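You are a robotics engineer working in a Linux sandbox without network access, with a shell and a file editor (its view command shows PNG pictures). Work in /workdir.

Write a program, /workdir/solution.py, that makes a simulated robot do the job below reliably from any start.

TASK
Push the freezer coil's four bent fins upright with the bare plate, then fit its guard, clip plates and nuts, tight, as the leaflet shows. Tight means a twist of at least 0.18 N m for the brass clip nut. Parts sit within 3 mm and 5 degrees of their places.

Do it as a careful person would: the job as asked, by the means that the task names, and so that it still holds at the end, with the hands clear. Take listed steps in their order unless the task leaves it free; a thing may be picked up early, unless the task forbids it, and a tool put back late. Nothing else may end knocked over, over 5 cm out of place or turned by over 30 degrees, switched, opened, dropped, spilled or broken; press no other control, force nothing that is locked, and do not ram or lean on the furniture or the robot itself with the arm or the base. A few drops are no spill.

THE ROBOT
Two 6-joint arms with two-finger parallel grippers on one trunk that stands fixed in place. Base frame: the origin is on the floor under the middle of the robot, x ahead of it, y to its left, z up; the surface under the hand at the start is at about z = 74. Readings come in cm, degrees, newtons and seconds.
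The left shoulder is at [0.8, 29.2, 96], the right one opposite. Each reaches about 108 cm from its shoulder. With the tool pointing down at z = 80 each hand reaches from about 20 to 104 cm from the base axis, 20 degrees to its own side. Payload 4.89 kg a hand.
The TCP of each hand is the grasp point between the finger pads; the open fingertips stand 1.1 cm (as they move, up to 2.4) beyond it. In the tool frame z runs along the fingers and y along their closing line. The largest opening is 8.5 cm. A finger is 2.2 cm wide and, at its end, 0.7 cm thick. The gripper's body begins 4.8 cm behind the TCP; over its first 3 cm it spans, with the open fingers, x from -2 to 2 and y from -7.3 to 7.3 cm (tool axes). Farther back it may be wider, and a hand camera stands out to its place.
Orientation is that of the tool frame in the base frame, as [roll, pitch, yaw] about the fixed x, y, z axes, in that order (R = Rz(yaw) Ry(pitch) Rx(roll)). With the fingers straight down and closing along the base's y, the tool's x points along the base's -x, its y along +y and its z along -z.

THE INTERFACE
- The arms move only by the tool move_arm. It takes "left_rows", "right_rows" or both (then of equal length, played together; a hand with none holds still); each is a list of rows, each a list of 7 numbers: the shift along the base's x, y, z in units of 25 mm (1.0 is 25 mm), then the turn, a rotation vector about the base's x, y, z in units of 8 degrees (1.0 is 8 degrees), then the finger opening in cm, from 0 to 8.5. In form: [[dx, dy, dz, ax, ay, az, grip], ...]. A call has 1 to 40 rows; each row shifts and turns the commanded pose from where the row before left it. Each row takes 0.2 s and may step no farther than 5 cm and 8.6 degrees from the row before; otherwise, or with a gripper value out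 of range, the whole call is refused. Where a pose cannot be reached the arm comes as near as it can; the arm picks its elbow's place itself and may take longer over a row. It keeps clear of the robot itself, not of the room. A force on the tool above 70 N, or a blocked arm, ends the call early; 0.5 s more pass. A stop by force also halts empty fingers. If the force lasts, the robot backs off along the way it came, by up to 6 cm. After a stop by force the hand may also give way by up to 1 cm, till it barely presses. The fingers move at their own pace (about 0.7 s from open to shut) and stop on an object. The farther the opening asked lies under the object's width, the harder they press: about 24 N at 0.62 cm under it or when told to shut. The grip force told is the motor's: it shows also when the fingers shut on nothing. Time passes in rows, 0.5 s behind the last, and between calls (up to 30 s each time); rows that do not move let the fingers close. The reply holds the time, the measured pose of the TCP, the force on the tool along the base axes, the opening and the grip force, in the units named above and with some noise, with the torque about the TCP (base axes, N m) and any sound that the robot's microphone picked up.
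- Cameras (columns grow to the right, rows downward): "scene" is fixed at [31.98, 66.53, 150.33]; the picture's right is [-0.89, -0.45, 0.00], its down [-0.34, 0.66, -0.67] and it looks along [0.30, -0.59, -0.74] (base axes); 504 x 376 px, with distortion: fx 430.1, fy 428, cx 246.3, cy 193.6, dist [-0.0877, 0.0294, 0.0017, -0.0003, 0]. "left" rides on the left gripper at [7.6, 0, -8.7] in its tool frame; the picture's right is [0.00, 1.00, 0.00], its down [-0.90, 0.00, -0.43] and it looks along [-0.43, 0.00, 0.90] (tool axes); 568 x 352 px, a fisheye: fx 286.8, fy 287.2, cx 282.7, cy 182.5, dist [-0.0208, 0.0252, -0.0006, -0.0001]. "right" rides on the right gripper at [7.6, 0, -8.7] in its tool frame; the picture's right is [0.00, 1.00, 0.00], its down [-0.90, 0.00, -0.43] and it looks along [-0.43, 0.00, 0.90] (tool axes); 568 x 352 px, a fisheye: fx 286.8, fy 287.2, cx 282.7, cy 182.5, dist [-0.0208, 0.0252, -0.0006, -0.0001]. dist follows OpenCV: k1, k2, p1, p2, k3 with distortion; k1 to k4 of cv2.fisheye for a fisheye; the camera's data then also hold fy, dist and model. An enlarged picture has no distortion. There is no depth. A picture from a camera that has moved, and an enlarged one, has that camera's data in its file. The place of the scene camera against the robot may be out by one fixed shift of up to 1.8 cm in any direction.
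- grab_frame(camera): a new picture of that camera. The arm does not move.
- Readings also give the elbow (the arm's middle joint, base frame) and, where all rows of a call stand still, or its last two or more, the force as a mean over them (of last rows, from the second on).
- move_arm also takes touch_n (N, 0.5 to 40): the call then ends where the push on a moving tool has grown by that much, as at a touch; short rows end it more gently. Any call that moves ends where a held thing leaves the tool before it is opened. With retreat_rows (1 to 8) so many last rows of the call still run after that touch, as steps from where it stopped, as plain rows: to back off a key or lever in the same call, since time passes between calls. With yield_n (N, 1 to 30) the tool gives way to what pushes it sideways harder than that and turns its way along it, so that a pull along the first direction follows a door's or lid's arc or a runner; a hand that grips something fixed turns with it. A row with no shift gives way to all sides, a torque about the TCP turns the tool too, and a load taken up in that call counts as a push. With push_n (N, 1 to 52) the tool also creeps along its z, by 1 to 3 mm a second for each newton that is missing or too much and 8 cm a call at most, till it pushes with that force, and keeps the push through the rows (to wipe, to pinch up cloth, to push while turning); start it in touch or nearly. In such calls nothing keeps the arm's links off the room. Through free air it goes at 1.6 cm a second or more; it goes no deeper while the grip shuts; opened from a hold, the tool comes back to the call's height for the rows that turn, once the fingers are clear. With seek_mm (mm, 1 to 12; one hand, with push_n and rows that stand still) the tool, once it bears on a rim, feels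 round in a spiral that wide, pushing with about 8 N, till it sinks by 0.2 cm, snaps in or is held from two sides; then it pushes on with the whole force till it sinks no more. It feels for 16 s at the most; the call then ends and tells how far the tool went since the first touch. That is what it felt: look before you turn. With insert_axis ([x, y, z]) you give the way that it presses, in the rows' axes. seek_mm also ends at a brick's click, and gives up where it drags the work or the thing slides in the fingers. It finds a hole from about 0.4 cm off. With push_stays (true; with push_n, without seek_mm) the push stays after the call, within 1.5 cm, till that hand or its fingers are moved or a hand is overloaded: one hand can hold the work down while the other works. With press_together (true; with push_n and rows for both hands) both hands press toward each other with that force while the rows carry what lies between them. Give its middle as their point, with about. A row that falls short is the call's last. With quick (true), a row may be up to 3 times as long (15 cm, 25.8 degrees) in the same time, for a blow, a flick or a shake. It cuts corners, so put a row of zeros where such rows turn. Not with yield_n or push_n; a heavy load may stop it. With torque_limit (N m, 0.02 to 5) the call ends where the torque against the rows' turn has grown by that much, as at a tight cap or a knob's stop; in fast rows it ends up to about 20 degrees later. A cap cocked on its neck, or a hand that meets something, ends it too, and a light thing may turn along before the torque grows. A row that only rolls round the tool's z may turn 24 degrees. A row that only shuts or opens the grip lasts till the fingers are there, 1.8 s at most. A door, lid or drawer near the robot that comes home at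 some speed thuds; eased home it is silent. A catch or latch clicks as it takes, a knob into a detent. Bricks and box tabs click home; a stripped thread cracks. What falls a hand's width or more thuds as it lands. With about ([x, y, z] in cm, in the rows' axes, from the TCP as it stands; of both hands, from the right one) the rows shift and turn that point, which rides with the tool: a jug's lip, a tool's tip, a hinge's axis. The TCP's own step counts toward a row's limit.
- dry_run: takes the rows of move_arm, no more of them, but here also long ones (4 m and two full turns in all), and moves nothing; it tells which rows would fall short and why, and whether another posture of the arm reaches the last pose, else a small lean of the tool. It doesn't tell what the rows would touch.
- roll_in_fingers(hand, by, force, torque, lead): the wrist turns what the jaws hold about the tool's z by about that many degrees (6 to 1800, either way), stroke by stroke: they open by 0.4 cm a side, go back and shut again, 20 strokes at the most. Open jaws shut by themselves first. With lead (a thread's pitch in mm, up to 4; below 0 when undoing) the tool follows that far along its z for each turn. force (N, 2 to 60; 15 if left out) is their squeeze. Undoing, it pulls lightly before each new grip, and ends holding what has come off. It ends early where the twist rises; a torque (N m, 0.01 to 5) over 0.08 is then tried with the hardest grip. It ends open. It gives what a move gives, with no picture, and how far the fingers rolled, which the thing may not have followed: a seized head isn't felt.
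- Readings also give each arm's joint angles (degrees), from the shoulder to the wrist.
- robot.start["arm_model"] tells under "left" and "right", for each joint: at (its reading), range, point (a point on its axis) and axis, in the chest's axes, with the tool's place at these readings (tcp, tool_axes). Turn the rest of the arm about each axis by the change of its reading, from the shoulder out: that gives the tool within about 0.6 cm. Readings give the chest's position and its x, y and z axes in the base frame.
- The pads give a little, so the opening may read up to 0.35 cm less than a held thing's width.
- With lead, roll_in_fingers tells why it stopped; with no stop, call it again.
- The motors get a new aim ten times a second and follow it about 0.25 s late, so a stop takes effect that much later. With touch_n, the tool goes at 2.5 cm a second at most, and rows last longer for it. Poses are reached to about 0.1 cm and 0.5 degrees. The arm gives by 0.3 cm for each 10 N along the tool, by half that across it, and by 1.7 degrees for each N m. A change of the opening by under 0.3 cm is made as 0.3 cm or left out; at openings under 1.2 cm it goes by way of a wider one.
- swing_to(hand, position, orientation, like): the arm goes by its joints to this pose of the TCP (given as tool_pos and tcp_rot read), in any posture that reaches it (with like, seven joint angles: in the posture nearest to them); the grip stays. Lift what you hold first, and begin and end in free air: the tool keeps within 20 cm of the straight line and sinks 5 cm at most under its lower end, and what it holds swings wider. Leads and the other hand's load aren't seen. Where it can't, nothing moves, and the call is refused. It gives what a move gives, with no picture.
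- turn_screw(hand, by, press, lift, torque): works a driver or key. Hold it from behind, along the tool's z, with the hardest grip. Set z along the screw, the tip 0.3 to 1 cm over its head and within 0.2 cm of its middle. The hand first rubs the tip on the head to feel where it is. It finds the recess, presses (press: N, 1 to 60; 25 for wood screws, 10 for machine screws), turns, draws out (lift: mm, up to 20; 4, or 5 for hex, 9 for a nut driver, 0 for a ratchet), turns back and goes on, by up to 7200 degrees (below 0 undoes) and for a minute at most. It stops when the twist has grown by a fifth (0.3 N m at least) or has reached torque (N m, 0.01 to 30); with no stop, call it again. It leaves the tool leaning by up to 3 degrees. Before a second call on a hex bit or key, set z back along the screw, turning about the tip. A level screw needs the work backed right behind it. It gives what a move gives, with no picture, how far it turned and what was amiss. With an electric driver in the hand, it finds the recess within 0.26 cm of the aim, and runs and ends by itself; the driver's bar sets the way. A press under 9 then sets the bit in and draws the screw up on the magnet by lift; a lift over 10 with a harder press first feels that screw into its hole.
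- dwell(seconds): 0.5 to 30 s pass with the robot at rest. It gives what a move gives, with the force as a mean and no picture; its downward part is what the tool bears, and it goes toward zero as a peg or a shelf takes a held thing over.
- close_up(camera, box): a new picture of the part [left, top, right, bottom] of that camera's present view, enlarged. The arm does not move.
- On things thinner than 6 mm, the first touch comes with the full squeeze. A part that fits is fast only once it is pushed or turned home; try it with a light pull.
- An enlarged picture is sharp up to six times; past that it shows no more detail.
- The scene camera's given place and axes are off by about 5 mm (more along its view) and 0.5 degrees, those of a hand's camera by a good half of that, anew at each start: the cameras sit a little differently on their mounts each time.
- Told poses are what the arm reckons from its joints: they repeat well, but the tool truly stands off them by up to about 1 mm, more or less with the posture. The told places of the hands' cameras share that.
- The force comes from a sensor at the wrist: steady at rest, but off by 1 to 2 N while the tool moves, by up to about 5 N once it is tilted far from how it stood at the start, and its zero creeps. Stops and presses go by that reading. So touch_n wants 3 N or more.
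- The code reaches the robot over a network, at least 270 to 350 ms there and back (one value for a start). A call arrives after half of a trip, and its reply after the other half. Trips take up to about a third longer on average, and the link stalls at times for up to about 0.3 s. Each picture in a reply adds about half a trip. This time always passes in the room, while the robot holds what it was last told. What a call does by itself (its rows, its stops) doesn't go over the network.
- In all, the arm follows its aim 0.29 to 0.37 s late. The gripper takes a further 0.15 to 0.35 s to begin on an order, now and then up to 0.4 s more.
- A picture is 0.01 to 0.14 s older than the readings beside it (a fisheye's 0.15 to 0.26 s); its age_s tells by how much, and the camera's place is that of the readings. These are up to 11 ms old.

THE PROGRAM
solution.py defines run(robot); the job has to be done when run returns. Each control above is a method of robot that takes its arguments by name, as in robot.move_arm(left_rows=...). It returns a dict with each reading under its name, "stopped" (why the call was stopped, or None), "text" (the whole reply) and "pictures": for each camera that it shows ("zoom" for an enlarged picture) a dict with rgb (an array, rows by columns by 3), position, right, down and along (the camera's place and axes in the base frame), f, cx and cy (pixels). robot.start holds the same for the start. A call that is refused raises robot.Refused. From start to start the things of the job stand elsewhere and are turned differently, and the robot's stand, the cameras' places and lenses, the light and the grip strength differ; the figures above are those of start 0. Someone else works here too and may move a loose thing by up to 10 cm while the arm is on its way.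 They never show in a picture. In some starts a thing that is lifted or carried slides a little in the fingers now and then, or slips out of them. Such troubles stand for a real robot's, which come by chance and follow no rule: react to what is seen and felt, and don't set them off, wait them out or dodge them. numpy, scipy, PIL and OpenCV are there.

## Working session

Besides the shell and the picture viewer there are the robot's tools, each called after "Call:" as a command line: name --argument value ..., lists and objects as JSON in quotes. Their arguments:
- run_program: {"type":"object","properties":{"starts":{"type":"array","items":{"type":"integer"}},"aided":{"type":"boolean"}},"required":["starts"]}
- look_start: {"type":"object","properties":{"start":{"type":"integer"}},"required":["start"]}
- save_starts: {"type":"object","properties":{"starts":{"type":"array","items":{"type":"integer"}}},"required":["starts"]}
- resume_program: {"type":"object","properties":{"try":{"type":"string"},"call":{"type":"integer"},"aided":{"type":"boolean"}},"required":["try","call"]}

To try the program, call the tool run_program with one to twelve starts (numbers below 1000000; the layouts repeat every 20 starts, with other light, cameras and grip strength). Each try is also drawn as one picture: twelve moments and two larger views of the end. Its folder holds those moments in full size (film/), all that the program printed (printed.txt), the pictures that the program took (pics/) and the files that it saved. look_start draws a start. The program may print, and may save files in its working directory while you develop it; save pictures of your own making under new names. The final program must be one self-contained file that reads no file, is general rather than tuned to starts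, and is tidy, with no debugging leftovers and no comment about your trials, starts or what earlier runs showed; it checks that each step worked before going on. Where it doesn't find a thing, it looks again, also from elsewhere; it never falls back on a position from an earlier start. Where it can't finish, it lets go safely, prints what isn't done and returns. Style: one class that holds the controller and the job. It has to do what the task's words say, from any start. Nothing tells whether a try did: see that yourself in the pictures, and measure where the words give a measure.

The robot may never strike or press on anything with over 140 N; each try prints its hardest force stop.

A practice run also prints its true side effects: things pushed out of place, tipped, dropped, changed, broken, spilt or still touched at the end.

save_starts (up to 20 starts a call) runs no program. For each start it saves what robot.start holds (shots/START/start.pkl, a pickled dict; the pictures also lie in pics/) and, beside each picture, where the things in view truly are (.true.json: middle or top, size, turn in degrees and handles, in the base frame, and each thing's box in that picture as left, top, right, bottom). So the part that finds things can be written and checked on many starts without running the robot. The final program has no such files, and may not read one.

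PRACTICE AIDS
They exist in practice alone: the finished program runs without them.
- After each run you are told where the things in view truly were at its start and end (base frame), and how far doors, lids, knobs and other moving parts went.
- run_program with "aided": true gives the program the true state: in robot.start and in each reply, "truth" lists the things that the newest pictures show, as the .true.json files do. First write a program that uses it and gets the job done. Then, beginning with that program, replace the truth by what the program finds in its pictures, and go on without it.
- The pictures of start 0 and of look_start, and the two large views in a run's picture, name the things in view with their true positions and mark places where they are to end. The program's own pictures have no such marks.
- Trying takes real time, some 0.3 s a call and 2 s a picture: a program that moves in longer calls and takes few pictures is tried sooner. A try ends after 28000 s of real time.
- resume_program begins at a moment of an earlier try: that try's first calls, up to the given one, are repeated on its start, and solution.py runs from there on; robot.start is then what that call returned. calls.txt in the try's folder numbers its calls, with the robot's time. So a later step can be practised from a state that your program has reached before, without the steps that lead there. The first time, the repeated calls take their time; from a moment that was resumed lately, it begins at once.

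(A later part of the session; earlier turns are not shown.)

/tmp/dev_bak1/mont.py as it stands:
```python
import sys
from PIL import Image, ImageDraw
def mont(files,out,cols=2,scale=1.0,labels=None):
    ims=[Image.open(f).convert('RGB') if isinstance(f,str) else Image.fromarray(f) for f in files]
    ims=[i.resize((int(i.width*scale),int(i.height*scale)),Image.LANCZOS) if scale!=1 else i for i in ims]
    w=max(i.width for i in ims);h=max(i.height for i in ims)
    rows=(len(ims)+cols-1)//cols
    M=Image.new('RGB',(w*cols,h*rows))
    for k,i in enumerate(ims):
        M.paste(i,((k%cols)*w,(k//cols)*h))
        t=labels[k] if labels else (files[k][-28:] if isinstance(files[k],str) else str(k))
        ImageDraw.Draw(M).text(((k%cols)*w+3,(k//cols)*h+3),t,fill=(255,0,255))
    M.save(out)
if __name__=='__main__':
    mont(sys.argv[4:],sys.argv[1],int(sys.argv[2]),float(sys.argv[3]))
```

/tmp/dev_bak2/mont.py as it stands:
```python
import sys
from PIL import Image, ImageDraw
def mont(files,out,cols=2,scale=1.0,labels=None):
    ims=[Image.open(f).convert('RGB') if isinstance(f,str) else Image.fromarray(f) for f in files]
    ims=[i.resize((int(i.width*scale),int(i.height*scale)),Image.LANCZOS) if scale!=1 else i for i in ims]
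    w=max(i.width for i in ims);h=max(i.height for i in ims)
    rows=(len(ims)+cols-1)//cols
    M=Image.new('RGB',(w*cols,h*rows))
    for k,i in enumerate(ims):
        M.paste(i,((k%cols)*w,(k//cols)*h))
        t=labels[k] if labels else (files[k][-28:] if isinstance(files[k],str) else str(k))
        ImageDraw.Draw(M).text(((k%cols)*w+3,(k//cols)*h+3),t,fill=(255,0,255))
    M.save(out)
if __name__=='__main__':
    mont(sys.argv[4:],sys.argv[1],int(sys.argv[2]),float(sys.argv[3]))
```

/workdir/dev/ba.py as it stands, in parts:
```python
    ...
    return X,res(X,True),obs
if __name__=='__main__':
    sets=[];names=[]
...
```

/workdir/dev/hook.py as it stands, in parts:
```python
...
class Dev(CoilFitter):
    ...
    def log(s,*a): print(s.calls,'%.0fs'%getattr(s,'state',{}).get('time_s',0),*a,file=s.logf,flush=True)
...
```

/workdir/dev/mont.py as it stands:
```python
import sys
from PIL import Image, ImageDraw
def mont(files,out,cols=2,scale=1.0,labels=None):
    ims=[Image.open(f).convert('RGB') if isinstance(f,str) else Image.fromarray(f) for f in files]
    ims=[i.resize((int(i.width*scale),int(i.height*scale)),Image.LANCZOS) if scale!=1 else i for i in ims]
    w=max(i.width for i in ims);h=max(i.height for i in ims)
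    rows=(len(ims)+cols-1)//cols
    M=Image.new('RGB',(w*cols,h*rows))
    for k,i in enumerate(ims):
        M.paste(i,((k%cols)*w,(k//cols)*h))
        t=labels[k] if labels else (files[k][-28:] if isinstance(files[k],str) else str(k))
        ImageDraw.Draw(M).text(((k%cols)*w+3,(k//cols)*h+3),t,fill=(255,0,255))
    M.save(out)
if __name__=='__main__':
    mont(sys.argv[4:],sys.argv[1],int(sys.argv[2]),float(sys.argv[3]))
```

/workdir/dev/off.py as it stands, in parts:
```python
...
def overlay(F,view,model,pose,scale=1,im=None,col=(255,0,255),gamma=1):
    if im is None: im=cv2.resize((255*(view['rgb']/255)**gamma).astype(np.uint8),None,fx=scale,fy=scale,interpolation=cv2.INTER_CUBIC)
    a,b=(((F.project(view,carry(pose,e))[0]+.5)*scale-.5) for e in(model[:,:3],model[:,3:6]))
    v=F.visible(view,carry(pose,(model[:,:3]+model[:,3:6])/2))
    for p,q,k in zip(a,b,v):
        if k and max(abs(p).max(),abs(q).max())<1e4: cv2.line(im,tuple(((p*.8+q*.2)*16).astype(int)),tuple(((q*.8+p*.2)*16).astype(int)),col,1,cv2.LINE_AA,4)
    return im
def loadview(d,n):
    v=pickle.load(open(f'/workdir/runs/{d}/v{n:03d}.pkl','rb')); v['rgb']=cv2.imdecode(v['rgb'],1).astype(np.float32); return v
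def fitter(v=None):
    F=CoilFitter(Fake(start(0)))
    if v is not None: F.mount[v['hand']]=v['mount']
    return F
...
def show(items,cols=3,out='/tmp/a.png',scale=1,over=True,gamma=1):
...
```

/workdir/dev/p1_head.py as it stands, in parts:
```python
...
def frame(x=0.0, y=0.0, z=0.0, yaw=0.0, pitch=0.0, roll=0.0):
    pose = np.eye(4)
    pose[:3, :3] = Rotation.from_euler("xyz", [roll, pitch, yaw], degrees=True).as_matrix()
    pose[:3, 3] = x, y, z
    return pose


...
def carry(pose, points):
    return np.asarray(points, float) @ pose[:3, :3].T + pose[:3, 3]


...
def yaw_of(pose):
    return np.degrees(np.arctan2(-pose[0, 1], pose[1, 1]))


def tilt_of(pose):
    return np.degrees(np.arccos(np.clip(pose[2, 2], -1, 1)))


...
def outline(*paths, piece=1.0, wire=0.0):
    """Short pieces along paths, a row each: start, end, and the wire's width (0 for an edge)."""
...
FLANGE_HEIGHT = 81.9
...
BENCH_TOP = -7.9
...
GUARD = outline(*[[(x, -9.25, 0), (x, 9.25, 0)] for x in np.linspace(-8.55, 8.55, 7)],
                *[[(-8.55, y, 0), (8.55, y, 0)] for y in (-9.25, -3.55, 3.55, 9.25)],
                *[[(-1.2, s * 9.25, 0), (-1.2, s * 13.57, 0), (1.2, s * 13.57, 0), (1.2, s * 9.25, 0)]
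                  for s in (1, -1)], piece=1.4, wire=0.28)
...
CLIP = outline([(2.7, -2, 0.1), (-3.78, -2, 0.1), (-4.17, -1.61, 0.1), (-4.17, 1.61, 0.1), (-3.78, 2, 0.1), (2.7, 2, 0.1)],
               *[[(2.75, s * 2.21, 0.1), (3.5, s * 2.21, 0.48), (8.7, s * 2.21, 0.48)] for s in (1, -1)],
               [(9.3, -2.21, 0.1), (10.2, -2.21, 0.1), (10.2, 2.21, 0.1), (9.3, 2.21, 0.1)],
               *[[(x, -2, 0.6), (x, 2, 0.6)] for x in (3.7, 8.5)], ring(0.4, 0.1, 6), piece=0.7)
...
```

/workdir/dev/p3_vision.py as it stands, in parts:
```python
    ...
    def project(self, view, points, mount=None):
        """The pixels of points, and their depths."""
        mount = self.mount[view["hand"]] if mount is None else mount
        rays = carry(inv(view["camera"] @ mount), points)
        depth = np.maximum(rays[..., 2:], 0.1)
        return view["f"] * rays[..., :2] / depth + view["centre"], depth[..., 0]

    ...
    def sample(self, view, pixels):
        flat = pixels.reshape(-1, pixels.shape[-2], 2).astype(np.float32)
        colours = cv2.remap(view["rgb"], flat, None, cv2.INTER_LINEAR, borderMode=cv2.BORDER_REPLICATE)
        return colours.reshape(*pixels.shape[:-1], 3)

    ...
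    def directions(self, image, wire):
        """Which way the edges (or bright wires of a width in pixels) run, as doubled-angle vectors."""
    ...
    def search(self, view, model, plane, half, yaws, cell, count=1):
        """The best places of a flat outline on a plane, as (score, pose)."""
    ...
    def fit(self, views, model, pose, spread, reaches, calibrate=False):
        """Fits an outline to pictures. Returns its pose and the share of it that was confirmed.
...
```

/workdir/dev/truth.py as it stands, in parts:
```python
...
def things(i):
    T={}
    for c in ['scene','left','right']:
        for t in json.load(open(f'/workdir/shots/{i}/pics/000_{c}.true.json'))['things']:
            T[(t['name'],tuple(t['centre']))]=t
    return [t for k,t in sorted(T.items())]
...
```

```bash
cd /workdir; cat > /tmp/m.py <<'E'
import re,collections
T=collections.OrderedDict()
for l in open('/workdir/runs/017_start4/log.txt'):
    m=re.match(r'\d+ \d+s (-?\d+) (-?\d+) (\d+) (-?\d+) (.*)',l)
    if not m: continue
    k=tuple(map(int,m.groups()[:3])); t=m.group(5)
    r=re.search(r'\(row (\d+): ([^;]*);',t)
    if r:
        n=int(r.group(1)); why=r.group(2); c='B' if 'body' in why else 'A' if 'other arm' in why else 'R' if 'reach' in why or 'far' in why else '?'
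        if c=='?': print(why)
        v=f'{49-n:2d}{c}'
    else: v=' - '
    T.setdefault(k,[]).append(v)
print(' '*16,' '.join(f'{y:3d}' for y in range(-60,41,10)))
for k,v in T.items(): print(f'{k[0]:4d} {k[1]:4d} {k[2]:4d}  ',' '.join(v))
E
python3 /tmp/m.py | uniq -c | cut -c9-
```

```text
joint 3 at its end (1 is at the shoulder)
the arm can't take that pose from this posture
joint 3 at its end (1 is at the shoulder)
joint 6 at its end (1 is at the shoulder)
joint 3 at its end (1 is at the shoulder)
joint 6 at its end (1 is at the shoulder)
the arm can't take that pose from this posture
joint 3 at its end (1 is at the shoulder)
the arm can't take that pose from this posture
joint 3 at its end (1 is at the shoulder)
the arm can't take that pose from this posture
joint 3 at its end (1 is at the shoulder)
the arm can't take that pose from this posture
joint 3 at its end (1 is at the shoulder)
the arm can't take that pose from this posture
joint 3 at its end (1 is at the shoulder)
joint 6 at its end (1 is at the shoulder)
the arm can't take that pose from this posture
joint 3 at its end (1 is at the shoulder)
the arm can't take that pose from this posture
joint 3 at its end (1 is at the shoulder)
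the arm can't take that pose from this posture
joint 3 at its end (1 is at the shoulder)
joint 6 at its end (1 is at the shoulder)
the arm can't take that pose from this posture
joint 3 at its end (1 is at the shoulder)
joint 6 at its end (1 is at the shoulder)
the arm can't take that pose from this posture
joint 3 at its end (1 is at the shoulder)
the arm can't take that pose from this posture
joint 3 at its end (1 is at the shoulder)
the arm can't take that pose from this posture
joint 3 at its end (1 is at the shoulder)
joint 6 at its end (1 is at the shoulder)
joint 3 at its end (1 is at the shoulder)
joint 6 at its end (1 is at the shoulder)
joint 3 at its end (1 is at the shoulder)
the arm can't take that pose from this posture
joint 6 at its end (1 is at the shoulder)
joint 3 at its end (1 is at the shoulder)
                 -60 -50 -40 -30 -20 -10   0  10  20  30  40
   0    0  102   25B 31B 32B 29B 21B 17B 17B 17B 19A 27A 28A
   0    0  112   16B 24B 26B 24B  -   -   -   -  24A 30A 45A
   0    0  124    -  24B 25B 16B  -   -   -   -  20A 23A 47?
   0    0  136    -  16? 24B 11?  -   -   -   -  17A 16A 47?
  90    0  102   25B 31B 32B 29B 21B 21B 21B 21B 21B 25A 29A
  90    0  112   20? 23B 25B 22B  -   -   -   -  21A 28A 45A
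  90    0  124   20? 24B 25B 20B  -   -   -   -  20A 26A 46?
  90    0  136   20? 19? 24B 11?  -   -   -   -  15A 17A 46?
 -90    0  102   25B 31B 32B 29B 21B 21B 21B 21B 21B 25A 28A
 -90    0  112   19B 25B 25B 22B  -   -   -   -  22A 28A 45A
 -90    0  124    -  24B 25B 20B  -   -   -   -  20A 26A 46?
 -90    0  136    -  16? 24B 11?  -   -   -   -  15A 17A 46?
   0   25  102   26B 32B 33B 30B 22B  -   -   -  20A 25A 30A
   0   25  112   15B 25B 28B 25B  -   -   -   -  15A 24A 46A
   0   25  124    -  24B 25B 11?  -   -   -   -  13A 18A 46?
   0   25  136    -  16? 24B  -   -   -   -   -  13A 17A 46?
  50   25  102   24B 31B 32B 30B 22B 14B 14B 14B 20A 25A 30A
  50   25  112   22B 25B 25B 23B 11B  -   -   -  23A 24A 46?
  50   25  124   18B 24B 25B 11?  -   -   -  13A 18A 19A 46?
  50   25  136    -  16? 24B 11?  -   -   -   -  14A 17A 46?
 -50   25  102   26B 32B 33B 30B 21B 14B 14B 14B 20A 24A 27A
 -50   25  112   19B 27B 28B 24B  -   -   -   -  17A 24A 46A
 -50   25  124    -  23B 25B 11?  -   -   -   -  13A 18A 46?
 -50   25  136    -  16? 24B  -   -   -   -   -  13A 46? 46?
  90   35  102   23B 27B 31B 29B 22B  -   -  17A 26A 26A 30A
  90   35  112   26B 30B 28B 19B 11B  -   -  23A 29A 23A 46?
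  90   35  124   20? 26B 25B 11?  -   -   -  23A 23A 17A 46?
  90   35  136   20? 19? 23B 11?  -   -   -  16A 14A 30A 46?
 -90   35  102   25B 31B 33B 29B 18B  -   -   -  20A 24A 46?
 -90   35  112   20B 27B 28B 21B 15B  -   -   -  14A 23A 46?
 -90   35  124    -  23B 25B 16B  -   -   -   -  13A 18A 46?
 -90   35  136    -  16? 24B  -   -   -   -   -  13A 46? 46?
   0  -20  102   25B 30B 31B 28B 25B 25B 25B 25B 25B 35A 28A
   0  -20  112   13B 27B 28B 27B 13B  -   -   -  28A 34A 46?
   0  -20  124    -  24B 27B 23B  -   -   -   -  28A 28A 46?
   0  -20  136    -  16? 24B  -   -   -   -   -  21A 46? 46?
 180   40  102   24B 32B 32B 46? 16B  -   -   -  30A 35A 32B
 180   40  112   15B 30B 34B 46? 25B  -   -   -  36A 37A 46?
 180   40  124    -  25B 25B 46?  -   -   -   -  33A 34A 46?
 180   40  136    -  16? 22B 46?  -   -   -  16A 27A 46? 46?
```

```bash
cd /workdir; cat dev/truth.py; cat > /tmp/l.py <<'E'
exec(open('/workdir/dev/off.py').read())
def lim(y,z):
    r=np.interp(z,(102,124),(28,21))
    return max(25,6+np.sqrt(max(0,r*r-(y+42)**2)),6+np.sqrt(max(0,33**2-(y-42)**2)))
for k in range(20):
    T=things(k); out=[]
    for t in T:
        c=t.get('centre')
        if c is None: continue
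        if 'nut' in t['name'] and c[0]<45: out.append('nut (%.0f,%.0f) m%.1f'%(c[0],c[1],c[0]-lim(c[1],101.5)))
        if 'bare' in t['name']: out.append('bare (%.0f,%.0f) m%.1f'%(c[0],c[1],c[0]-lim(c[1],110)))
        if 'guard' in t['name']: out.append('guard (%.0f,%.0f) m%.1f'%(c[0],c[1],c[0]-lim(-c[1],102)))
    print(k,sorted(out))
E
python3 /tmp/l.py
```

```text
import pickle,json,numpy as np
def things(i):
    T={}
    for c in ['scene','left','right']:
        for t in json.load(open(f'/workdir/shots/{i}/pics/000_{c}.true.json'))['things']:
            T[(t['name'],tuple(t['centre']))]=t
    return [t for k,t in sorted(T.items())]
def start(i): return pickle.load(open(f'/workdir/shots/{i}/start.pkl','rb'))
0 ['bare (49,-31) m20.6', 'guard (72,33) m39.7']
1 ['bare (63,-30) m34.3', 'guard (65,36) m31.6']
2 ['bare (55,-29) m27.0', 'guard (68,34) m35.3']
3 ['bare (62,-31) m33.4', 'guard (70,33) m37.7']
4 ['bare (38,-33) m8.7', 'guard (48,24) m20.8', 'nut (35,-16) m10.2']
5 ['bare (42,-28) m14.7', 'guard (58,27) m27.9', 'nut (39,-23) m13.0', 'nut (40,6) m14.7']
6 ['bare (54,-30) m25.7', 'guard (51,28) m21.0']
7 ['bare (38,-11) m13.3', 'guard (43,54) m12.2', 'nut (28,4) m3.0', 'nut (34,-7) m8.9']
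8 ['bare (59,-25) m33.8', 'guard (81,28) m50.3']
9 ['bare (48,-32) m18.5', 'guard (61,31) m29.4']
10 ['bare (35,-19) m9.9', 'guard (46,46) m12.4', 'nut (33,4) m8.0']
11 ['bare (34,-28) m6.3', 'guard (51,26) m22.0', 'nut (33,3) m8.3']
12 ['bare (50,-26) m24.7', 'guard (72,30) m40.3']
13 ['bare (32,-37) m1.5', 'guard (49,18) m24.2', 'nut (44,-44) m9.9']
14 ['bare (59,-32) m30.1', 'guard (82,32) m49.9']
15 ['bare (60,-35) m29.8', 'guard (52,29) m21.5']
16 ['bare (37,-34) m6.9', 'guard (43,32) m11.1', 'nut (34,-17) m8.8']
17 ['bare (41,-26) m15.2', 'guard (42,32) m9.8']
18 ['bare (41,-22) m16.2', 'guard (40,42) m5.5']
19 ['bare (53,-31) m23.7', 'guard (52,26) m22.4', 'nut (44,-4) m19.1']
```

```bash
cd /workdir; cat > /tmp/s.py <<'E'
exec(open('/workdir/dev/off.py').read())
print(cv2.__version__, hasattr(cv2,'createLineSegmentDetector'))
import re
items=[]
for d in sorted(glob.glob('runs/016_*')):
    for l in open(d+'/log.txt'):
        m=re.search(r'DROP (\w+) (\d+)',l)
        if m and m.group(1)=='clip': items.append((d[5:],int(m.group(2))))
print(items); v=loadview(*items[0]); print(v['rgb'].shape,v['f'])
show(items,cols=4,scale=0.55,over=False)
E
python3 /tmp/s.py; python3 -c "
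from PIL import Image; print(Image.open('/tmp/a.png').size)"
```

```text
4.12.0 True
[('016_start60', 18), ('016_start61', 18), ('016_start62', 18), ('016_start64', 18), ('016_start64', 23), ('016_start65', 18), ('016_start65', 23), ('016_start66', 18), ('016_start69', 18), ('016_start70', 18), ('016_start71', 18), ('016_start76', 18)]
(568, 568, 3) 627.5
(1248, 936)
```

View /tmp/a.png

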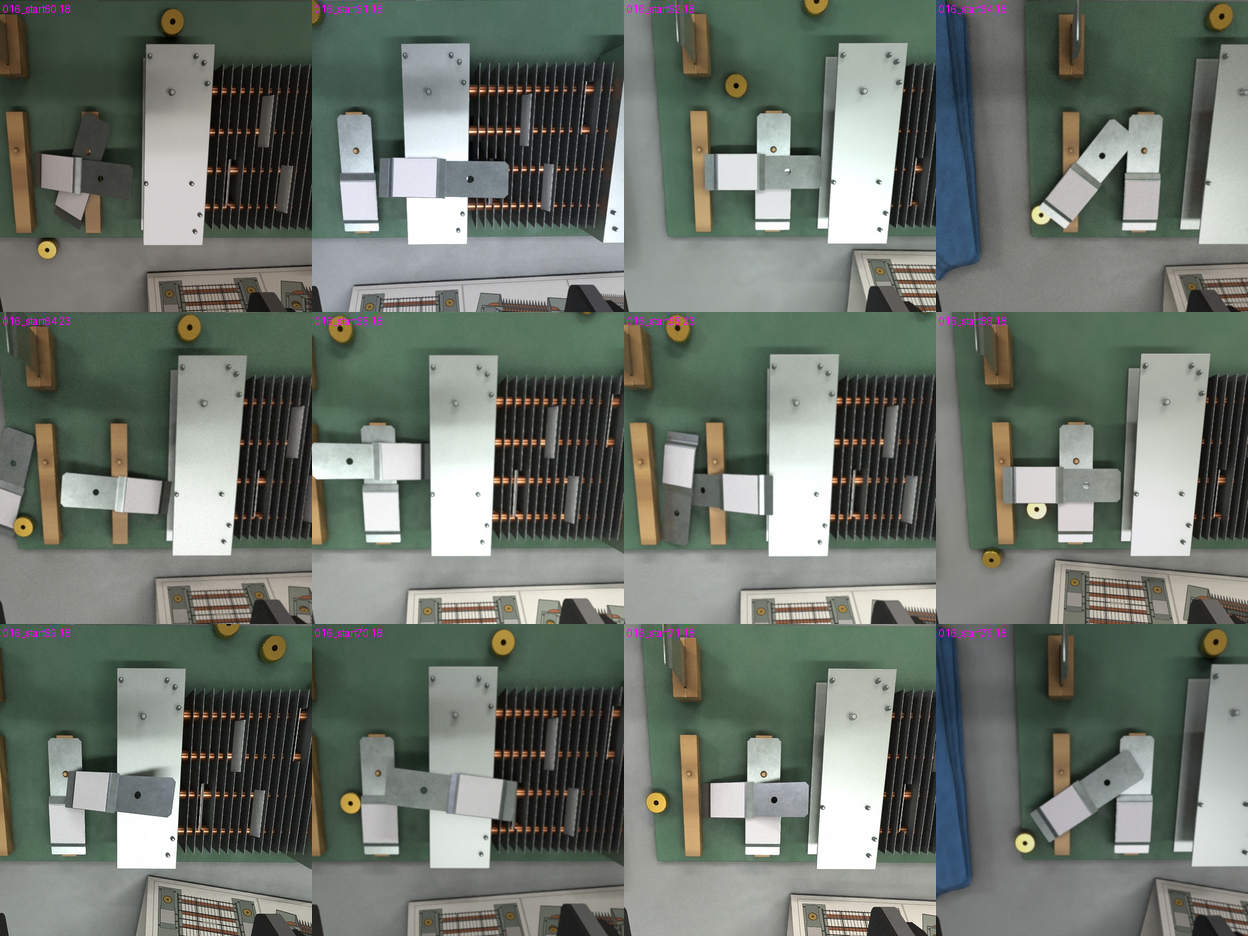

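```bash
cd /workdir; cat > /tmp/loc.py <<'E'
exec(open('/workdir/dev/off.py').read())
import re,ast
from itertools import combinations
cases=[]
for d in sorted(glob.glob('runs/016_*')):
    for l in open(d+'/log.txt'):
        m=re.search(r'DROP (\w+) (\d+) (\[.*?\]) (.*)',l)
        if m: cases.append((d[5:],m.group(1),int(m.group(2)),ast.literal_eval(m.group(3)),[t for t in ast.literal_eval(m.group(4)) if 'brass' not in t[0]]))
PLATE=outline([(3.1,-2,0.05),(-3.78,-2,0.05),(-4.17,-1.61,0.05),(-4.17,1.61,0.05),(-3.78,2,0.05),(3.1,2,0.05)],
  *[[(4.3,s*2.21,0.43),(8.6,s*2.21,0.43)] for s in(1,-1)],[(9.3,-2.21,0.05),(10.2,-2.21,0.05),(10.2,2.21,0.05),(9.3,2.21,0.05)],piece=0.7)
PL_ANCH=[[(-3.78,s*2,0.05),(2.9,s*2,0.05)] for s in(1,-1)]+[[(3.6,s*2.21,0.45),(8.7,s*2.21,0.45)] for s in(1,-1)]
G_ANCH=[[(8.55,-9.25,0),(8.55,9.25,0)],[(-8.55,9.25,0),(8.55,9.25,0)]]
INNER=np.array([[(x,y,0.1),(x+.5,y,.1),(x,y+.5,.1)] for x in(-3.2,-2.2,-1.2,1.2,2.0) for y in(-1.3,-.4,.4,1.3)]+[[(x,y,0.55)]*3 for x in(5,6.2,7.6) for y in(-1.3,-.4,.4,1.3)])[:,0]
def field(s,view,wire,blur):
    sc=view['f']/40
    f=s.directions(view['rgb'],wire*sc).astype(np.float32)
    return cv2.GaussianBlur(f,(0,0),blur*sc)
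def agree(s,view,fld,a,b):
    a,b=s.project(view,a)[0],s.project(view,b)[0]
    d=b-a; d/=norm(d,axis=-1,keepdims=True)+1e-9
    m=np.rint((a+b)/2).astype(int); H,W=fld.shape[:2]
    ok=(m[...,0]>=0)&(m[...,0]<W)&(m[...,1]>=0)&(m[...,1]<H)
    f=fld[m[...,1].clip(0,H-1),m[...,0].clip(0,W-1)]
    return -(f[...,0]*(d[...,0]**2-d[...,1]**2)+f[...,1]*2*d[...,0]*d[...,1])*ok
def lines3(s,views,spot):
    eyes,rays=[],[]
    for v in views:
        cam=v['camera']@s.mount[v['hand']]
        e=cv2.createLineSegmentDetector().detect(np.uint8(v['rgb'].mean(2)))[0].reshape(-1,2,2)
        e=e[norm(e[:,0]-e[:,1],axis=1)>2.5*v['f']/40]
        rays.append(np.dstack([(e-v['centre'])/v['f'],np.ones((len(e),2))])@cam[:3,:3].T); eyes.append(cam[:3,3])
    out=[]
    for a,b in combinations(range(len(views)),2):
        n=np.cross(rays[b][:,0],rays[b][:,1])
        t=(n@(eyes[b]-eyes[a]))[:,None]/np.einsum('ikx,jx->ijk',rays[a],n)
        e=(eyes[a]+t[...,None]*rays[a][:,None]).reshape(-1,2,3)
        out.append(e[(abs(e-spot)<(17,17,9.5)).all((1,2))])
    e=np.vstack(out)
    pts=np.linspace(e[:,0],e[:,1],13,axis=1)
    sc=np.array([agree(s,v,field(s,v,0,0.04),pts[:,:-1],pts[:,1:]).mean(1) for v in views])
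    sc=np.sort(sc,0)[:2].mean(0) if len(views)>3 else sc.min(0)
    e=e[np.argsort(-sc)][:(sc>0.12).sum()]
    keep=[]
    for l in e:
        if not keep or min(abs(np.array(keep)-l).max((1,2)).min(),abs(np.array(keep)-l[::-1]).max((1,2)).min())>0.5: keep.append(l)
    return np.array(keep)
def axisframe(l):
    d=l[1]-l[0]
    return frame(*l.mean(0),np.degrees(np.arctan2(d[1],d[0])),-np.degrees(np.arctan2(d[2],np.hypot(*d[:2]))))
def locate(s,views,model,anchors,spot,steep,inner,K=12):
    t0=time.time();L=lines3(s,views,spot);t1=time.time()
    F=[field(s,v,model[0,6],0.12) for v in views]
    E=[{'rgb':cv2.GaussianBlur(norm(s.directions(v['rgb'],0),axis=2).astype(np.float32),(0,0),3)[...,None].repeat(3,2)} for v in views]
    coarse=model[::2] if len(model)<100 else model[::4]
    ends=np.c_[coarse[:,:6].reshape(-1,3),np.ones(2*len(coarse))]
    width=np.ptp(model[:,1]); rolls=np.array([frame(yaw=y,roll=r) for y in(0,180) for r in np.arange(0,360,26/width)])
    H=[];N=0
    for l in L:
        A=axisframe(l);ln=norm(l[1]-l[0])
        for an in np.array(anchors):
            room=(norm(an[1]-an[0])-ln)/2
            if room<-4.5: continue
            P=A@rolls@inv(axisframe(an)); P=P[P[:,2,2]>steep]
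            if not len(P): continue
            sl=np.arange(-abs(room)-.4,abs(room)+.5,.4)
            P=np.repeat(P[None],len(sl),0); P[:,:,:3,3]+=sl[:,None,None]*A[:3,0]; P=P.reshape(-1,4,4)
            W=(ends@P.transpose(0,2,1))[...,:3]; ok=W[...,2].min(1)>FLANGE_HEIGHT+BENCH_TOP-.5; W=W[ok];P=P[ok]
            if not len(P): continue
            sc=np.mean([agree(s,v,f,W[:,::2],W[:,1::2]).clip(0,.3).mean(1) for v,f in zip(views,F)],0); N+=len(P)
            if inner is not None:
                top=np.argsort(-sc)[:20];P=P[top];sc=sc[top]
                I=inner@P[:,:3,:3].transpose(0,2,1)+P[:,None,:3,3]
                sc=sc-.5*np.mean([s.sample(e,s.project(v,I)[0])[...,0].mean(1) for v,e in zip(views,E)],0)
            H.append((sc.max(),P[sc.argmax()]))
    H.sort(key=lambda h:-h[0]);t2=time.time();R=[];seen=[]
    for sc,P in H:
        if any(norm(P-Q)<.6 for Q in seen): continue
        seen.append(P)
        P,sh=s.fit(views,model,P,(.5,.5,.5,5,3,3),(.5,.3,.15))
        rough=0
        if inner is not None: rough=np.mean([s.sample(e,s.project(v,carry(P,inner))[0])[...,0].mean() for v,e in zip(views,E)])
        R.append((sh-rough,sh,rough,sc,P))
        if len(R)==K: break
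    R.sort(key=lambda r:-r[0])
    return R,(len(L),N,round(t1-t0,1),round(t2-t1,1),round(time.time()-t2,1))
if __name__=='__main__':
  kind=sys.argv[1];ims=[];sel=[int(c) for c in sys.argv[2]]
  for d,k,n,p,T in cases:
    if k!=kind: continue
    views=[loadview(d,n+i) for i in sel];s=fitter(views[0]);C=views[0]['coil']
    model,an,steep,inner,mid={'clip':(CLIP,PL_ANCH,0.3,INNER,(3,0,.3)),'bare':(PLATE,PL_ANCH,-2,INNER,(3,0,.2)),'guard':(GUARD,G_ANCH,.6,None,(0,0,1.2))}[k]
    R,info=locate(s,views,model,an,carry(C,(p[0],p[1],0)),steep,inner)
    print(d[-2:],n,info,[t[1:] for t in T]);shown=[]
    for q,sh,ro,sc,P in R:
        if any(norm(carry(P,mid)-carry(Q,mid))<.5 and abs(P[:3,0]@Q[:3,0])>.99 and abs(P[:3,2]@Q[:3,2])>.99 for Q in shown): continue
        shown.append(P); print('    share %.2f rough %.2f sc %.2f'%(sh,ro,sc),np.round(carry(inv(C)@P,mid),1),round(yaw_of(inv(C)@P)),round(tilt_of(P)))
        if len(shown)==3: break
    ims.append(overlay(s,views[0],model,R[0][-1]))
  mont(ims,'/tmp/a.png',4,.55,['']*len(ims))
E
python3 /tmp/loc.py clip 0123
```

```text
Still running in the background as job /tmp/bash_jobs.1000/d7e0eb60a109 (pid 4429).
```

```bash
cd /tmp/bash_jobs.1000/d7e0eb60a109; cat rc 2>/dev/null; cat stdout stderr; ps aux --sort=-%cpu | head -5; nproc
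```

```text
0
60 18 (2742, 4459588, 8.7, 115.3, 0.5) [([2.9, -22.9, -4.0], -20, 28), ([3.0, -23.0, -3.4], -94, 27)]
    share 0.81 rough 0.06 sc 0.12 [  3.  -23.   -3.4] -94 26
    share 0.72 rough 0.19 sc 0.11 [  2.9 -22.9  -4. ] -27 28
    share 0.43 rough 0.13 sc 0.07 [  3.3 -21.6  -2.7] 83 24
61 18 (4048, 6337428, 26.0, 240.5, 0.7) [([3.0, -21.5, -3.9], 0, 0), ([2.9, -10.9, 0.9], -91, 17)]
    share 0.96 rough 0.03 sc 0.27 [  2.9 -11.    0.9] -92 16
    share 0.91 rough 0.07 sc 0.17 [  3.  -21.5  -3.9] 0 0
    share 0.63 rough 0.03 sc 0.12 [  2.9 -11.    0.5] -92 4
62 18 (1329, 2010877, 2.6, 85.4, 0.6) [([3.0, -21.5, -3.9], 0, 0), ([2.7, -22.8, -3.4], -90, 9)]
    share 0.94 rough 0.04 sc 0.25 [  2.7 -22.8  -3.4] -90 9
    share 0.76 rough 0.11 sc 0.17 [  3.  -21.5  -3.9] 0 0
    share 0.44 rough 0.12 sc 0.09 [  5.  -34.   -6.6] -179 3
64 18 (470, 553122, 0.6, 23.0, 0.3) [([3.1, -21.4, -3.9], 0, 0), ([3.1, -28.4, -3.8], -38, 1)]
    share 0.91 rough 0.05 sc 0.26 [  2.9 -28.5  -3.8] -38 1
    share 0.89 rough 0.06 sc 0.25 [  3.  -21.5  -3.8] 0 0
    share 0.49 rough 0.10 sc 0.15 [  2.9 -21.7  -3.3] 0 17
64 23 (2089, 3314691, 5.5, 110.3, 0.4) [([4.0, -21.5, -3.9], 83, 20), ([3.2, -36.3, -6.7], -19, 7)]
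    share 0.87 rough 0.07 sc 0.23 [  3.9 -21.5  -3.8] 83 20
    share 0.85 rough 0.11 sc 0.13 [  3.  -36.3  -6.6] -20 8
    share 0.58 rough 0.26 sc 0.07 [ 11.7 -22.6  -5.5] -81 72
65 18 (4199, 6350501, 29.8, 186.0, 0.2) [([3.0, -21.6, -3.7], 0, 0), ([-0.1, -21.9, -3.1], 89, 19)]
    share 0.83 rough 0.05 sc 0.22 [ -0.  -21.8  -3.3] 89 18
    share 0.72 rough 0.20 sc 0.11 [  3.  -21.5  -3.8] 0 0
    share 0.54 rough 0.06 sc 0.11 [  0.  -21.7  -3. ] 87 20
65 23 (3335, 5155498, 9.4, 108.7, 0.2) [([3.5, -20.9, -2.5], 90, 34), ([3.8, -26.7, -5.7], 172, 20)]
    share 0.84 rough 0.10 sc 0.18 [  3.7 -26.7  -5.9] 172 20
    share 0.74 rough 0.20 sc 0.10 [  3.5 -20.9  -2.7] 90 33
    share 0.46 rough 0.11 sc 0.10 [12.   0.4  0.1] -89 16
66 18 (2031, 3094763, 2.9, 69.9, 0.2) [([2.9, -21.5, -3.9], 0, 0), ([2.8, -23.3, -3.4], -90, 10)]
    share 0.94 rough 0.03 sc 0.25 [  2.8 -23.3  -3.4] -90 10
    share 0.76 rough 0.11 sc 0.17 [  3.  -21.5  -3.9] 0 1
    share 0.54 rough 0.07 sc 0.14 [  2.8 -23.   -3.6] -91 19
69 18 (3584, 5638708, 10.7, 182.0, 0.5) [([3.0, -21.5, -3.9], 0, 0), ([1.8, -15.5, 0.5], -91, 35)]
    share 0.87 rough 0.07 sc 0.23 [  1.8 -15.5   0.5] -97 35
    share 0.80 rough 0.11 sc 0.19 [  3.  -21.5  -3.9] 0 0
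    share 0.63 rough 0.12 sc 0.15 [  3.  -21.5  -4.2] 0 9
70 18 (4463, 6552395, 29.5, 232.9, 0.3) [([3.0, -21.6, -3.8], 0, 0), ([2.0, -12.8, 0.8], 83, 11)]
    share 0.91 rough 0.03 sc 0.27 [  2.  -12.8   0.8] 83 11
    share 0.84 rough 0.08 sc 0.21 [  3.  -21.5  -3.8] 0 0
    share 0.58 rough 0.03 sc 0.16 [  2.  -12.8   1. ] 84 2
71 18 (1534, 2479228, 3.2, 98.6, 0.5) [([3.0, -21.4, -3.8], 0, 0), ([3.1, -23.1, -3.3], -86, 26)]
    share 0.91 rough 0.05 sc 0.25 [  3.  -23.   -3.4] -90 26
    share 0.72 rough 0.15 sc 0.15 [  2.9 -21.5  -3.8] 0 0
    share 0.46 rough 0.14 sc 0.09 [  3.1 -21.8  -2.6] 84 34
76 18 (576, 637158, 0.7, 22.9, 0.5) [([3.1, -21.5, -3.9], 0, 0), ([3.0, -27.4, -3.7], -56, 8)]
    share 0.98 rough 0.03 sc 0.27 [  2.9 -27.5  -3.7] -56 9
    share 0.72 rough 0.09 sc 0.19 [  3.1 -21.5  -3.8] 0 1
    share 0.49 rough 0.13 sc 0.12 [  3.2 -21.6  -3.3] 1 6
USER       PID %CPU %MEM    VSZ   RSS TTY      STAT START   TIME COMMAND
root         1  0.5  0.3  65760 13300 ?        S<Ll 13:46   1:17 /process_api --firecracker-init --addr 0.0.0.0:2024 --max-ws-buffer-size 32768 --block-local-connections --log-vsock-port 5002 --control-vsock-port 5001 --listen-vsock-port 2024 --tcp-readiness-only --auth-required
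root        15  0.0  0.0      0     0 ?        I    13:46   0:01 [rcu_preempt]
2
```

```bash
cd /workdir; python3 - <<'E'
s=open('/tmp/loc.py').read()
a=s.index('def lines3');b=s.index('def axisframe')
s=s[:a]+'''def lines3(s,views,spot):
    eyes,rays=[],[]
    F=[field(s,v,0,0.04) for v in views]
    for v,f in zip(views,F):
        cam=v['camera']@s.mount[v['hand']];sc=v['f']/40
        e=cv2.createLineSegmentDetector().detect(np.uint8(v['rgb'].mean(2)))[0].reshape(-1,2,2)
        e=e[norm(e[:,0]-e[:,1],axis=1)>2.5*sc]
        d=e[:,1]-e[:,0];nn=d[:,::-1]*[-1,1]/norm(d,axis=1,keepdims=True)
        pts=np.linspace(e[:,0],e[:,1],9,axis=1)
        rough=[norm(s.sample({'rgb':f[...,[0,1,1]]},pts[:,:,None]+side*sc*np.linspace(.5,1.5,8)[:,None]*nn[:,None,None])[...,:2],axis=-1).mean((1,2)) for side in(1,-1)]
        e=e[np.minimum(*rough)<0.13]
        rays.append(np.dstack([(e-v['centre'])/v['f'],np.ones((len(e),2))])@cam[:3,:3].T); eyes.append(cam[:3,3])
    out=[];S=[]
    for a in range(len(views)):
        n=np.vstack([np.cross(rays[b][:,0],rays[b][:,1]) for b in range(len(views)) if b!=a])
        o=np.vstack([np.tile(eyes[b]-eyes[a],(len(rays[b]),1)) for b in range(len(views)) if b!=a])
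        for r in rays[a]:
            e=eyes[a]+((n*o).sum(1)[:,None]/(n@r.T))[...,None]*r
            e=e[(abs(e-spot)<(17,17,9.5)).all((1,2))]
            if not len(e): continue
            pts=np.linspace(e[:,0],e[:,1],13,axis=1)
            sc=np.mean([agree(s,v,f,pts[:,:-1],pts[:,1:]).clip(0,.5).mean(1) for v,f in zip(views,F)],0)
            out.append(e[sc.argmax()]);S.append(sc.max())
    e=np.array(out)[np.argsort(S)[::-1]]
    keep=[]
    for l in e:
        if not keep or min(abs(np.array(keep)-l).max((1,2)).min(),abs(np.array(keep)-l[::-1]).max((1,2)).min())>0.8: keep.append(l)
    return np.array(keep)
'''+s[b:]
open('/tmp/loc.py','w').write(s)
E
export OMP_NUM_THREADS=1 OPENBLAS_NUM_THREADS=1; (timeout 500 python3 /tmp/loc.py clip 012 > /tmp/o1.txt 2>&1 &) ; timeout 250 python3 /tmp/loc.py bare 012 > /tmp/o2.txt 2>&1; timeout 250 python3 /tmp/loc.py guard 012 > /tmp/o3.txt 2>&1; cat /tmp/o1.txt /tmp/o2.txt /tmp/o3.txt
```

```text
60 18 (86, 123834, 0.4, 2.3, 0.2) [([2.9, -22.9, -4.0], -20, 28), ([3.0, -23.0, -3.4], -94, 27)]
    share 0.83 rough 0.06 sc 0.22 [  3.  -23.   -3.5] -94 26
    share 0.30 rough 0.01 sc 0.10 [  3.6 -13.   -0.2] 179 5
    share 0.39 rough 0.11 sc 0.09 [  3.3 -21.5  -2.7] 86 22
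61 18 (102, 142894, 0.2, 3.3, 0.2) [([3.0, -21.5, -3.9], 0, 0), ([2.9, -10.9, 0.9], -91, 17)]
    share 0.88 rough 0.08 sc 0.23 [  3.  -21.5  -3.9] 0 0
    share 0.78 rough 0.03 sc 0.22 [  2.9 -11.    0.8] -92 16
    share 0.67 rough 0.07 sc 0.17 [  2.8 -11.    1.4] -94 23
62 18 (91, 124709, 0.2, 2.2, 0.2) [([3.0, -21.5, -3.9], 0, 0), ([2.7, -22.8, -3.4], -90, 9)]
    share 0.92 rough 0.05 sc 0.22 [  2.7 -22.8  -3.4] -90 9
    share 0.77 rough 0.11 sc 0.18 [  3.  -21.5  -3.9] 0 1
    share 0.52 rough 0.11 sc 0.09 [  1.5 -21.3  -3.9] -180 8
64 18 (71, 103846, 0.2, 1.9, 0.2) [([3.1, -21.4, -3.9], 0, 0), ([3.1, -28.4, -3.8], -38, 1)]
    share 0.91 rough 0.05 sc 0.26 [  2.9 -28.5  -3.8] -38 1
    share 0.89 rough 0.06 sc 0.25 [  3.  -21.5  -3.8] 0 0
    share 0.44 rough 0.11 sc 0.08 [ -3.5 -21.5  -3.8] 180 2
64 23 (78, 115978, 0.2, 2.2, 0.2) [([4.0, -21.5, -3.9], 83, 20), ([3.2, -36.3, -6.7], -19, 7)]
    share 0.85 rough 0.07 sc 0.21 [  3.9 -21.5  -3.7] 83 20
    share 0.68 rough 0.34 sc 0.08 [ 11.7 -27.   -5.6] 67 72
    share 0.64 rough 0.33 sc 0.07 [ 10.4 -22.6  -1.7] 174 72
65 18 (83, 95578, 0.3, 1.9, 0.2) [([3.0, -21.6, -3.7], 0, 0), ([-0.1, -21.9, -3.1], 89, 19)]
    share 0.82 rough 0.06 sc 0.19 [ -0.  -21.8  -3.3] 89 18
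    share 0.69 rough 0.35 sc 0.08 [11.4  0.5 -4.4] 36 72
    share 0.35 rough 0.08 sc 0.10 [ -0.2 -21.5   3.2] 107 42
65 23 (90, 111712, 0.2, 2.1, 0.2) [([3.5, -20.9, -2.5], 90, 34), ([3.8, -26.7, -5.7], 172, 20)]
    share 0.85 rough 0.11 sc 0.21 [  3.8 -26.7  -5.9] 172 20
    share 0.36 rough 0.08 sc 0.08 [11.5 -8.   2.4] 95 52
    share 0.45 rough 0.18 sc 0.07 [  5.4 -27.1  -6. ] -8 9
66 18 (100, 132025, 0.2, 2.3, 0.2) [([2.9, -21.5, -3.9], 0, 0), ([2.8, -23.3, -3.4], -90, 10)]
    share 0.75 rough 0.12 sc 0.17 [  3.  -21.5  -3.9] 0 1
    share 0.34 rough 0.02 sc 0.11 [  5.1 -13.1   0.4] 2 15
    share 0.40 rough 0.09 sc 0.09 [  2.5 -22.    0.7] 70 53
69 18 (97, 125045, 0.2, 2.3, 0.2) [([3.0, -21.5, -3.9], 0, 0), ([1.8, -15.5, 0.5], -91, 35)]
    share 0.90 rough 0.08 sc 0.21 [  1.8 -15.5   0.5] -97 35
    share 0.81 rough 0.10 sc 0.20 [  3.  -21.5  -3.9] 0 0
    share 0.51 rough 0.13 sc 0.11 [  1.7 -15.3   1.5] -100 34
70 18 (77, 85006, 0.2, 1.7, 0.2) [([3.0, -21.6, -3.8], 0, 0), ([2.0, -12.8, 0.8], 83, 11)]
    share 0.90 rough 0.03 sc 0.26 [  2.  -12.8   0.8] 83 11
    share 0.81 rough 0.07 sc 0.21 [  3.  -21.5  -3.8] 0 1
    share 0.38 rough 0.11 sc 0.09 [13.   2.  -3.8] -84 13
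71 18 (98, 142761, 0.2, 2.7, 0.2) [([3.0, -21.4, -3.8], 0, 0), ([3.1, -23.1, -3.3], -86, 26)]
    share 0.77 rough 0.13 sc 0.17 [  2.9 -21.5  -3.8] 0 0
    share 0.82 rough 0.34 sc 0.09 [ 12.  -28.2  -6.3] -103 72
    share 0.79 rough 0.33 sc 0.09 [ 10.9 -23.8  -2.9] 145 73
76 18 (89, 118399, 0.2, 2.3, 0.2) [([3.1, -21.5, -3.9], 0, 0), ([3.0, -27.4, -3.7], -56, 8)]
    share 0.99 rough 0.03 sc 0.27 [  2.9 -27.5  -3.7] -56 9
    share 0.72 rough 0.09 sc 0.20 [  3.1 -21.5  -3.9] 0 1
    share 0.40 rough 0.09 sc 0.10 [  1.9 -26.2  -3.6] 124 3
60 25 (62, 225215, 0.3, 3.8, 0.2) [([-6.0, -2.6, 4.4], 90, 116)]
    share 0.51 rough 0.02 sc 0.14 [-14.8  13.6  -5.7] 95 34
    share 0.51 rough 0.03 sc 0.16 [-19.5  -2.8  -8.6] -90 12
    share 0.49 rough 0.02 sc 0.12 [-14.8  15.5  -5.8] -98 158
61 25 (85, 293719, 0.4, 4.4, 0.2) [([-6.0, -3.5, 4.4], 90, 116)]
    share 0.64 rough 0.04 sc 0.20 [-19.2   6.8  -7.5] -89 175
    share 0.64 rough 0.04 sc 0.20 [-19.1   9.   -7.3] 88 173
    share 0.63 rough 0.04 sc 0.19 [-19.2   2.6  -7.6] -88 175
62 25 (88, 291772, 0.3, 3.7, 0.2) [([-5.7, -2.6, 4.4], 90, 116)]
    share 0.59 rough 0.03 sc 0.19 [-19.5   3.9  -8.7] -88 168
    share 0.58 rough 0.03 sc 0.20 [-19.3   9.1  -7.7] -92 9
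    share 0.56 rough 0.03 sc 0.20 [-19.3  -8.2  -7.8] 92 6
65 29 (110, 389055, 0.2, 4.6, 0.2) [([-7.9, -4.8, 0.4], 94, 175)]
    share 0.85 rough 0.03 sc 0.24 [-7.8 -4.7  0.5] -85 175
    share 0.60 rough 0.04 sc 0.18 [-19.2  -5.5  -7.4] 91 178
    share 0.58 rough 0.03 sc 0.18 [-15.   -8.9  -6.9] -92 172
66 25 (93, 344958, 0.2, 4.1, 0.2) [([-0.6, -17.6, -4.4], 1, 158)]
    share 0.80 rough 0.13 sc 0.18 [  3.  -21.6  -3.9] 1 1
    share 0.77 rough 0.12 sc 0.18 [ -0.6 -17.6  -4.3] -179 158
    share 0.54 rough 0.01 sc 0.17 [-15.1 -15.8  -6.7] 89 168
69 27 (94, 323341, 0.2, 4.0, 0.2) [([-3.5, -25.2, -6.8], -5, 178)]
    share 0.94 rough 0.04 sc 0.25 [  0.9 -16.9  -0.6] -72 25
    share 0.91 rough 0.11 sc 0.20 [ -3.5 -25.2  -6.7] 175 177
    share 0.62 rough 0.04 sc 0.19 [-19.4 -14.2  -8.1] -88 169
60 30 (121, 799135, 0.3, 19.5, 0.5) [([0.4, 26.4, -2.3], -89, 18)]
    share 0.86 rough 0.00 sc 0.29 [ 0.4 26.5 -2.3] 1 19
    share 0.65 rough 0.00 sc 0.17 [ 0.4 27.4 -2.8] 1 17
    share 0.62 rough 0.00 sc 0.16 [ 0.5 24.2 -1.7] -179 17
61 30 (117, 791569, 0.2, 19.8, 0.5) [([1.8, 26.4, -5.5], -150, 1)]
    share 0.85 rough 0.00 sc 0.29 [ 1.7 26.5 -5.4] -60 1
    share 0.67 rough 0.00 sc 0.16 [ 0.3 28.9 -5.4] -60 1
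    share 0.44 rough 0.00 sc 0.15 [-3.2 25.4  6.7] -161 39
62 30 (92, 624065, 0.4, 16.7, 0.6) [([-1.5, 22.0, -1.2], -120, 21)]
    share 0.86 rough 0.00 sc 0.29 [-1.6 22.  -1.1] -29 21
    share 0.40 rough 0.00 sc 0.13 [-4.  28.2  3.1] -90 36
    share 0.40 rough 0.00 sc 0.15 [ 1.6 29.7  2. ] -22 36
64 29 (88, 717851, 0.2, 17.2, 0.8) [([-2.5, 20.2, -0.8], 25, 25)]
    share 0.84 rough 0.00 sc 0.28 [-2.6 20.2 -0.8] -65 25
    share 0.63 rough 0.00 sc 0.15 [-1.3 17.9  0.3] 115 25
    share 0.44 rough 0.00 sc 0.16 [ 1.3 13.3  2.4] 115 25
65 34 (105, 782010, 0.3, 26.8, 0.7) [([-1.5, 21.3, -1.1], -18, 25)]
    share 0.89 rough 0.00 sc 0.29 [-1.6 21.3 -1. ] 72 26
    share 0.40 rough 0.00 sc 0.14 [-3.5 28.7  3.2] -90 37
    share 0.39 rough 0.00 sc 0.15 [-4.1 14.5  2.1] 72 52
66 30 (110, 899016, 0.4, 31.0, 1.1) [([-0.6, 7.0, 1.8], -67, 4)]
    share 0.83 rough 0.00 sc 0.29 [-0.5  7.1  1.8] 24 4
    share 0.65 rough 0.00 sc 0.21 [-3.1  5.9  1.9] 24 4
    share 0.53 rough 0.00 sc 0.14 [-2.2 11.   2. ] 24 4
69 32 (97, 715922, 0.3, 20.8, 0.8) [([-1.2, 8.4, 2.1], 91, 5)]
    share 0.78 rough 0.00 sc 0.28 [-1.2  8.4  2.2] 1 5
    share 0.47 rough 0.00 sc 0.15 [-0.8  7.9 13.1] 3 32
    share 0.45 rough 0.00 sc 0.15 [-1.3 12.6  2.5] 1 5
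70 29 (82, 618122, 0.3, 15.0, 0.7) [([-1.8, 16.9, 0.7], 108, 28)]
    share 0.72 rough 0.00 sc 0.25 [-1.9 17.   0.7] 18 29
    share 0.43 rough 0.00 sc 0.14 [-2.9 16.4 10.9] -16 34
    share 0.41 rough 0.00 sc 0.14 [-1.6 21.   7.7] -15 35
71 25 (95, 842753, 0.3, 17.8, 0.5) [([-1.1, 12.9, 1.8], 48, 6)]
    share 0.82 rough 0.00 sc 0.29 [-1.1 12.9  1.9] 137 6
    share 0.62 rough 0.00 sc 0.19 [-3.2 14.8  1.8] -43 6
    share 0.51 rough 0.00 sc 0.17 [-5.3 16.8  1.6] -43 6
```

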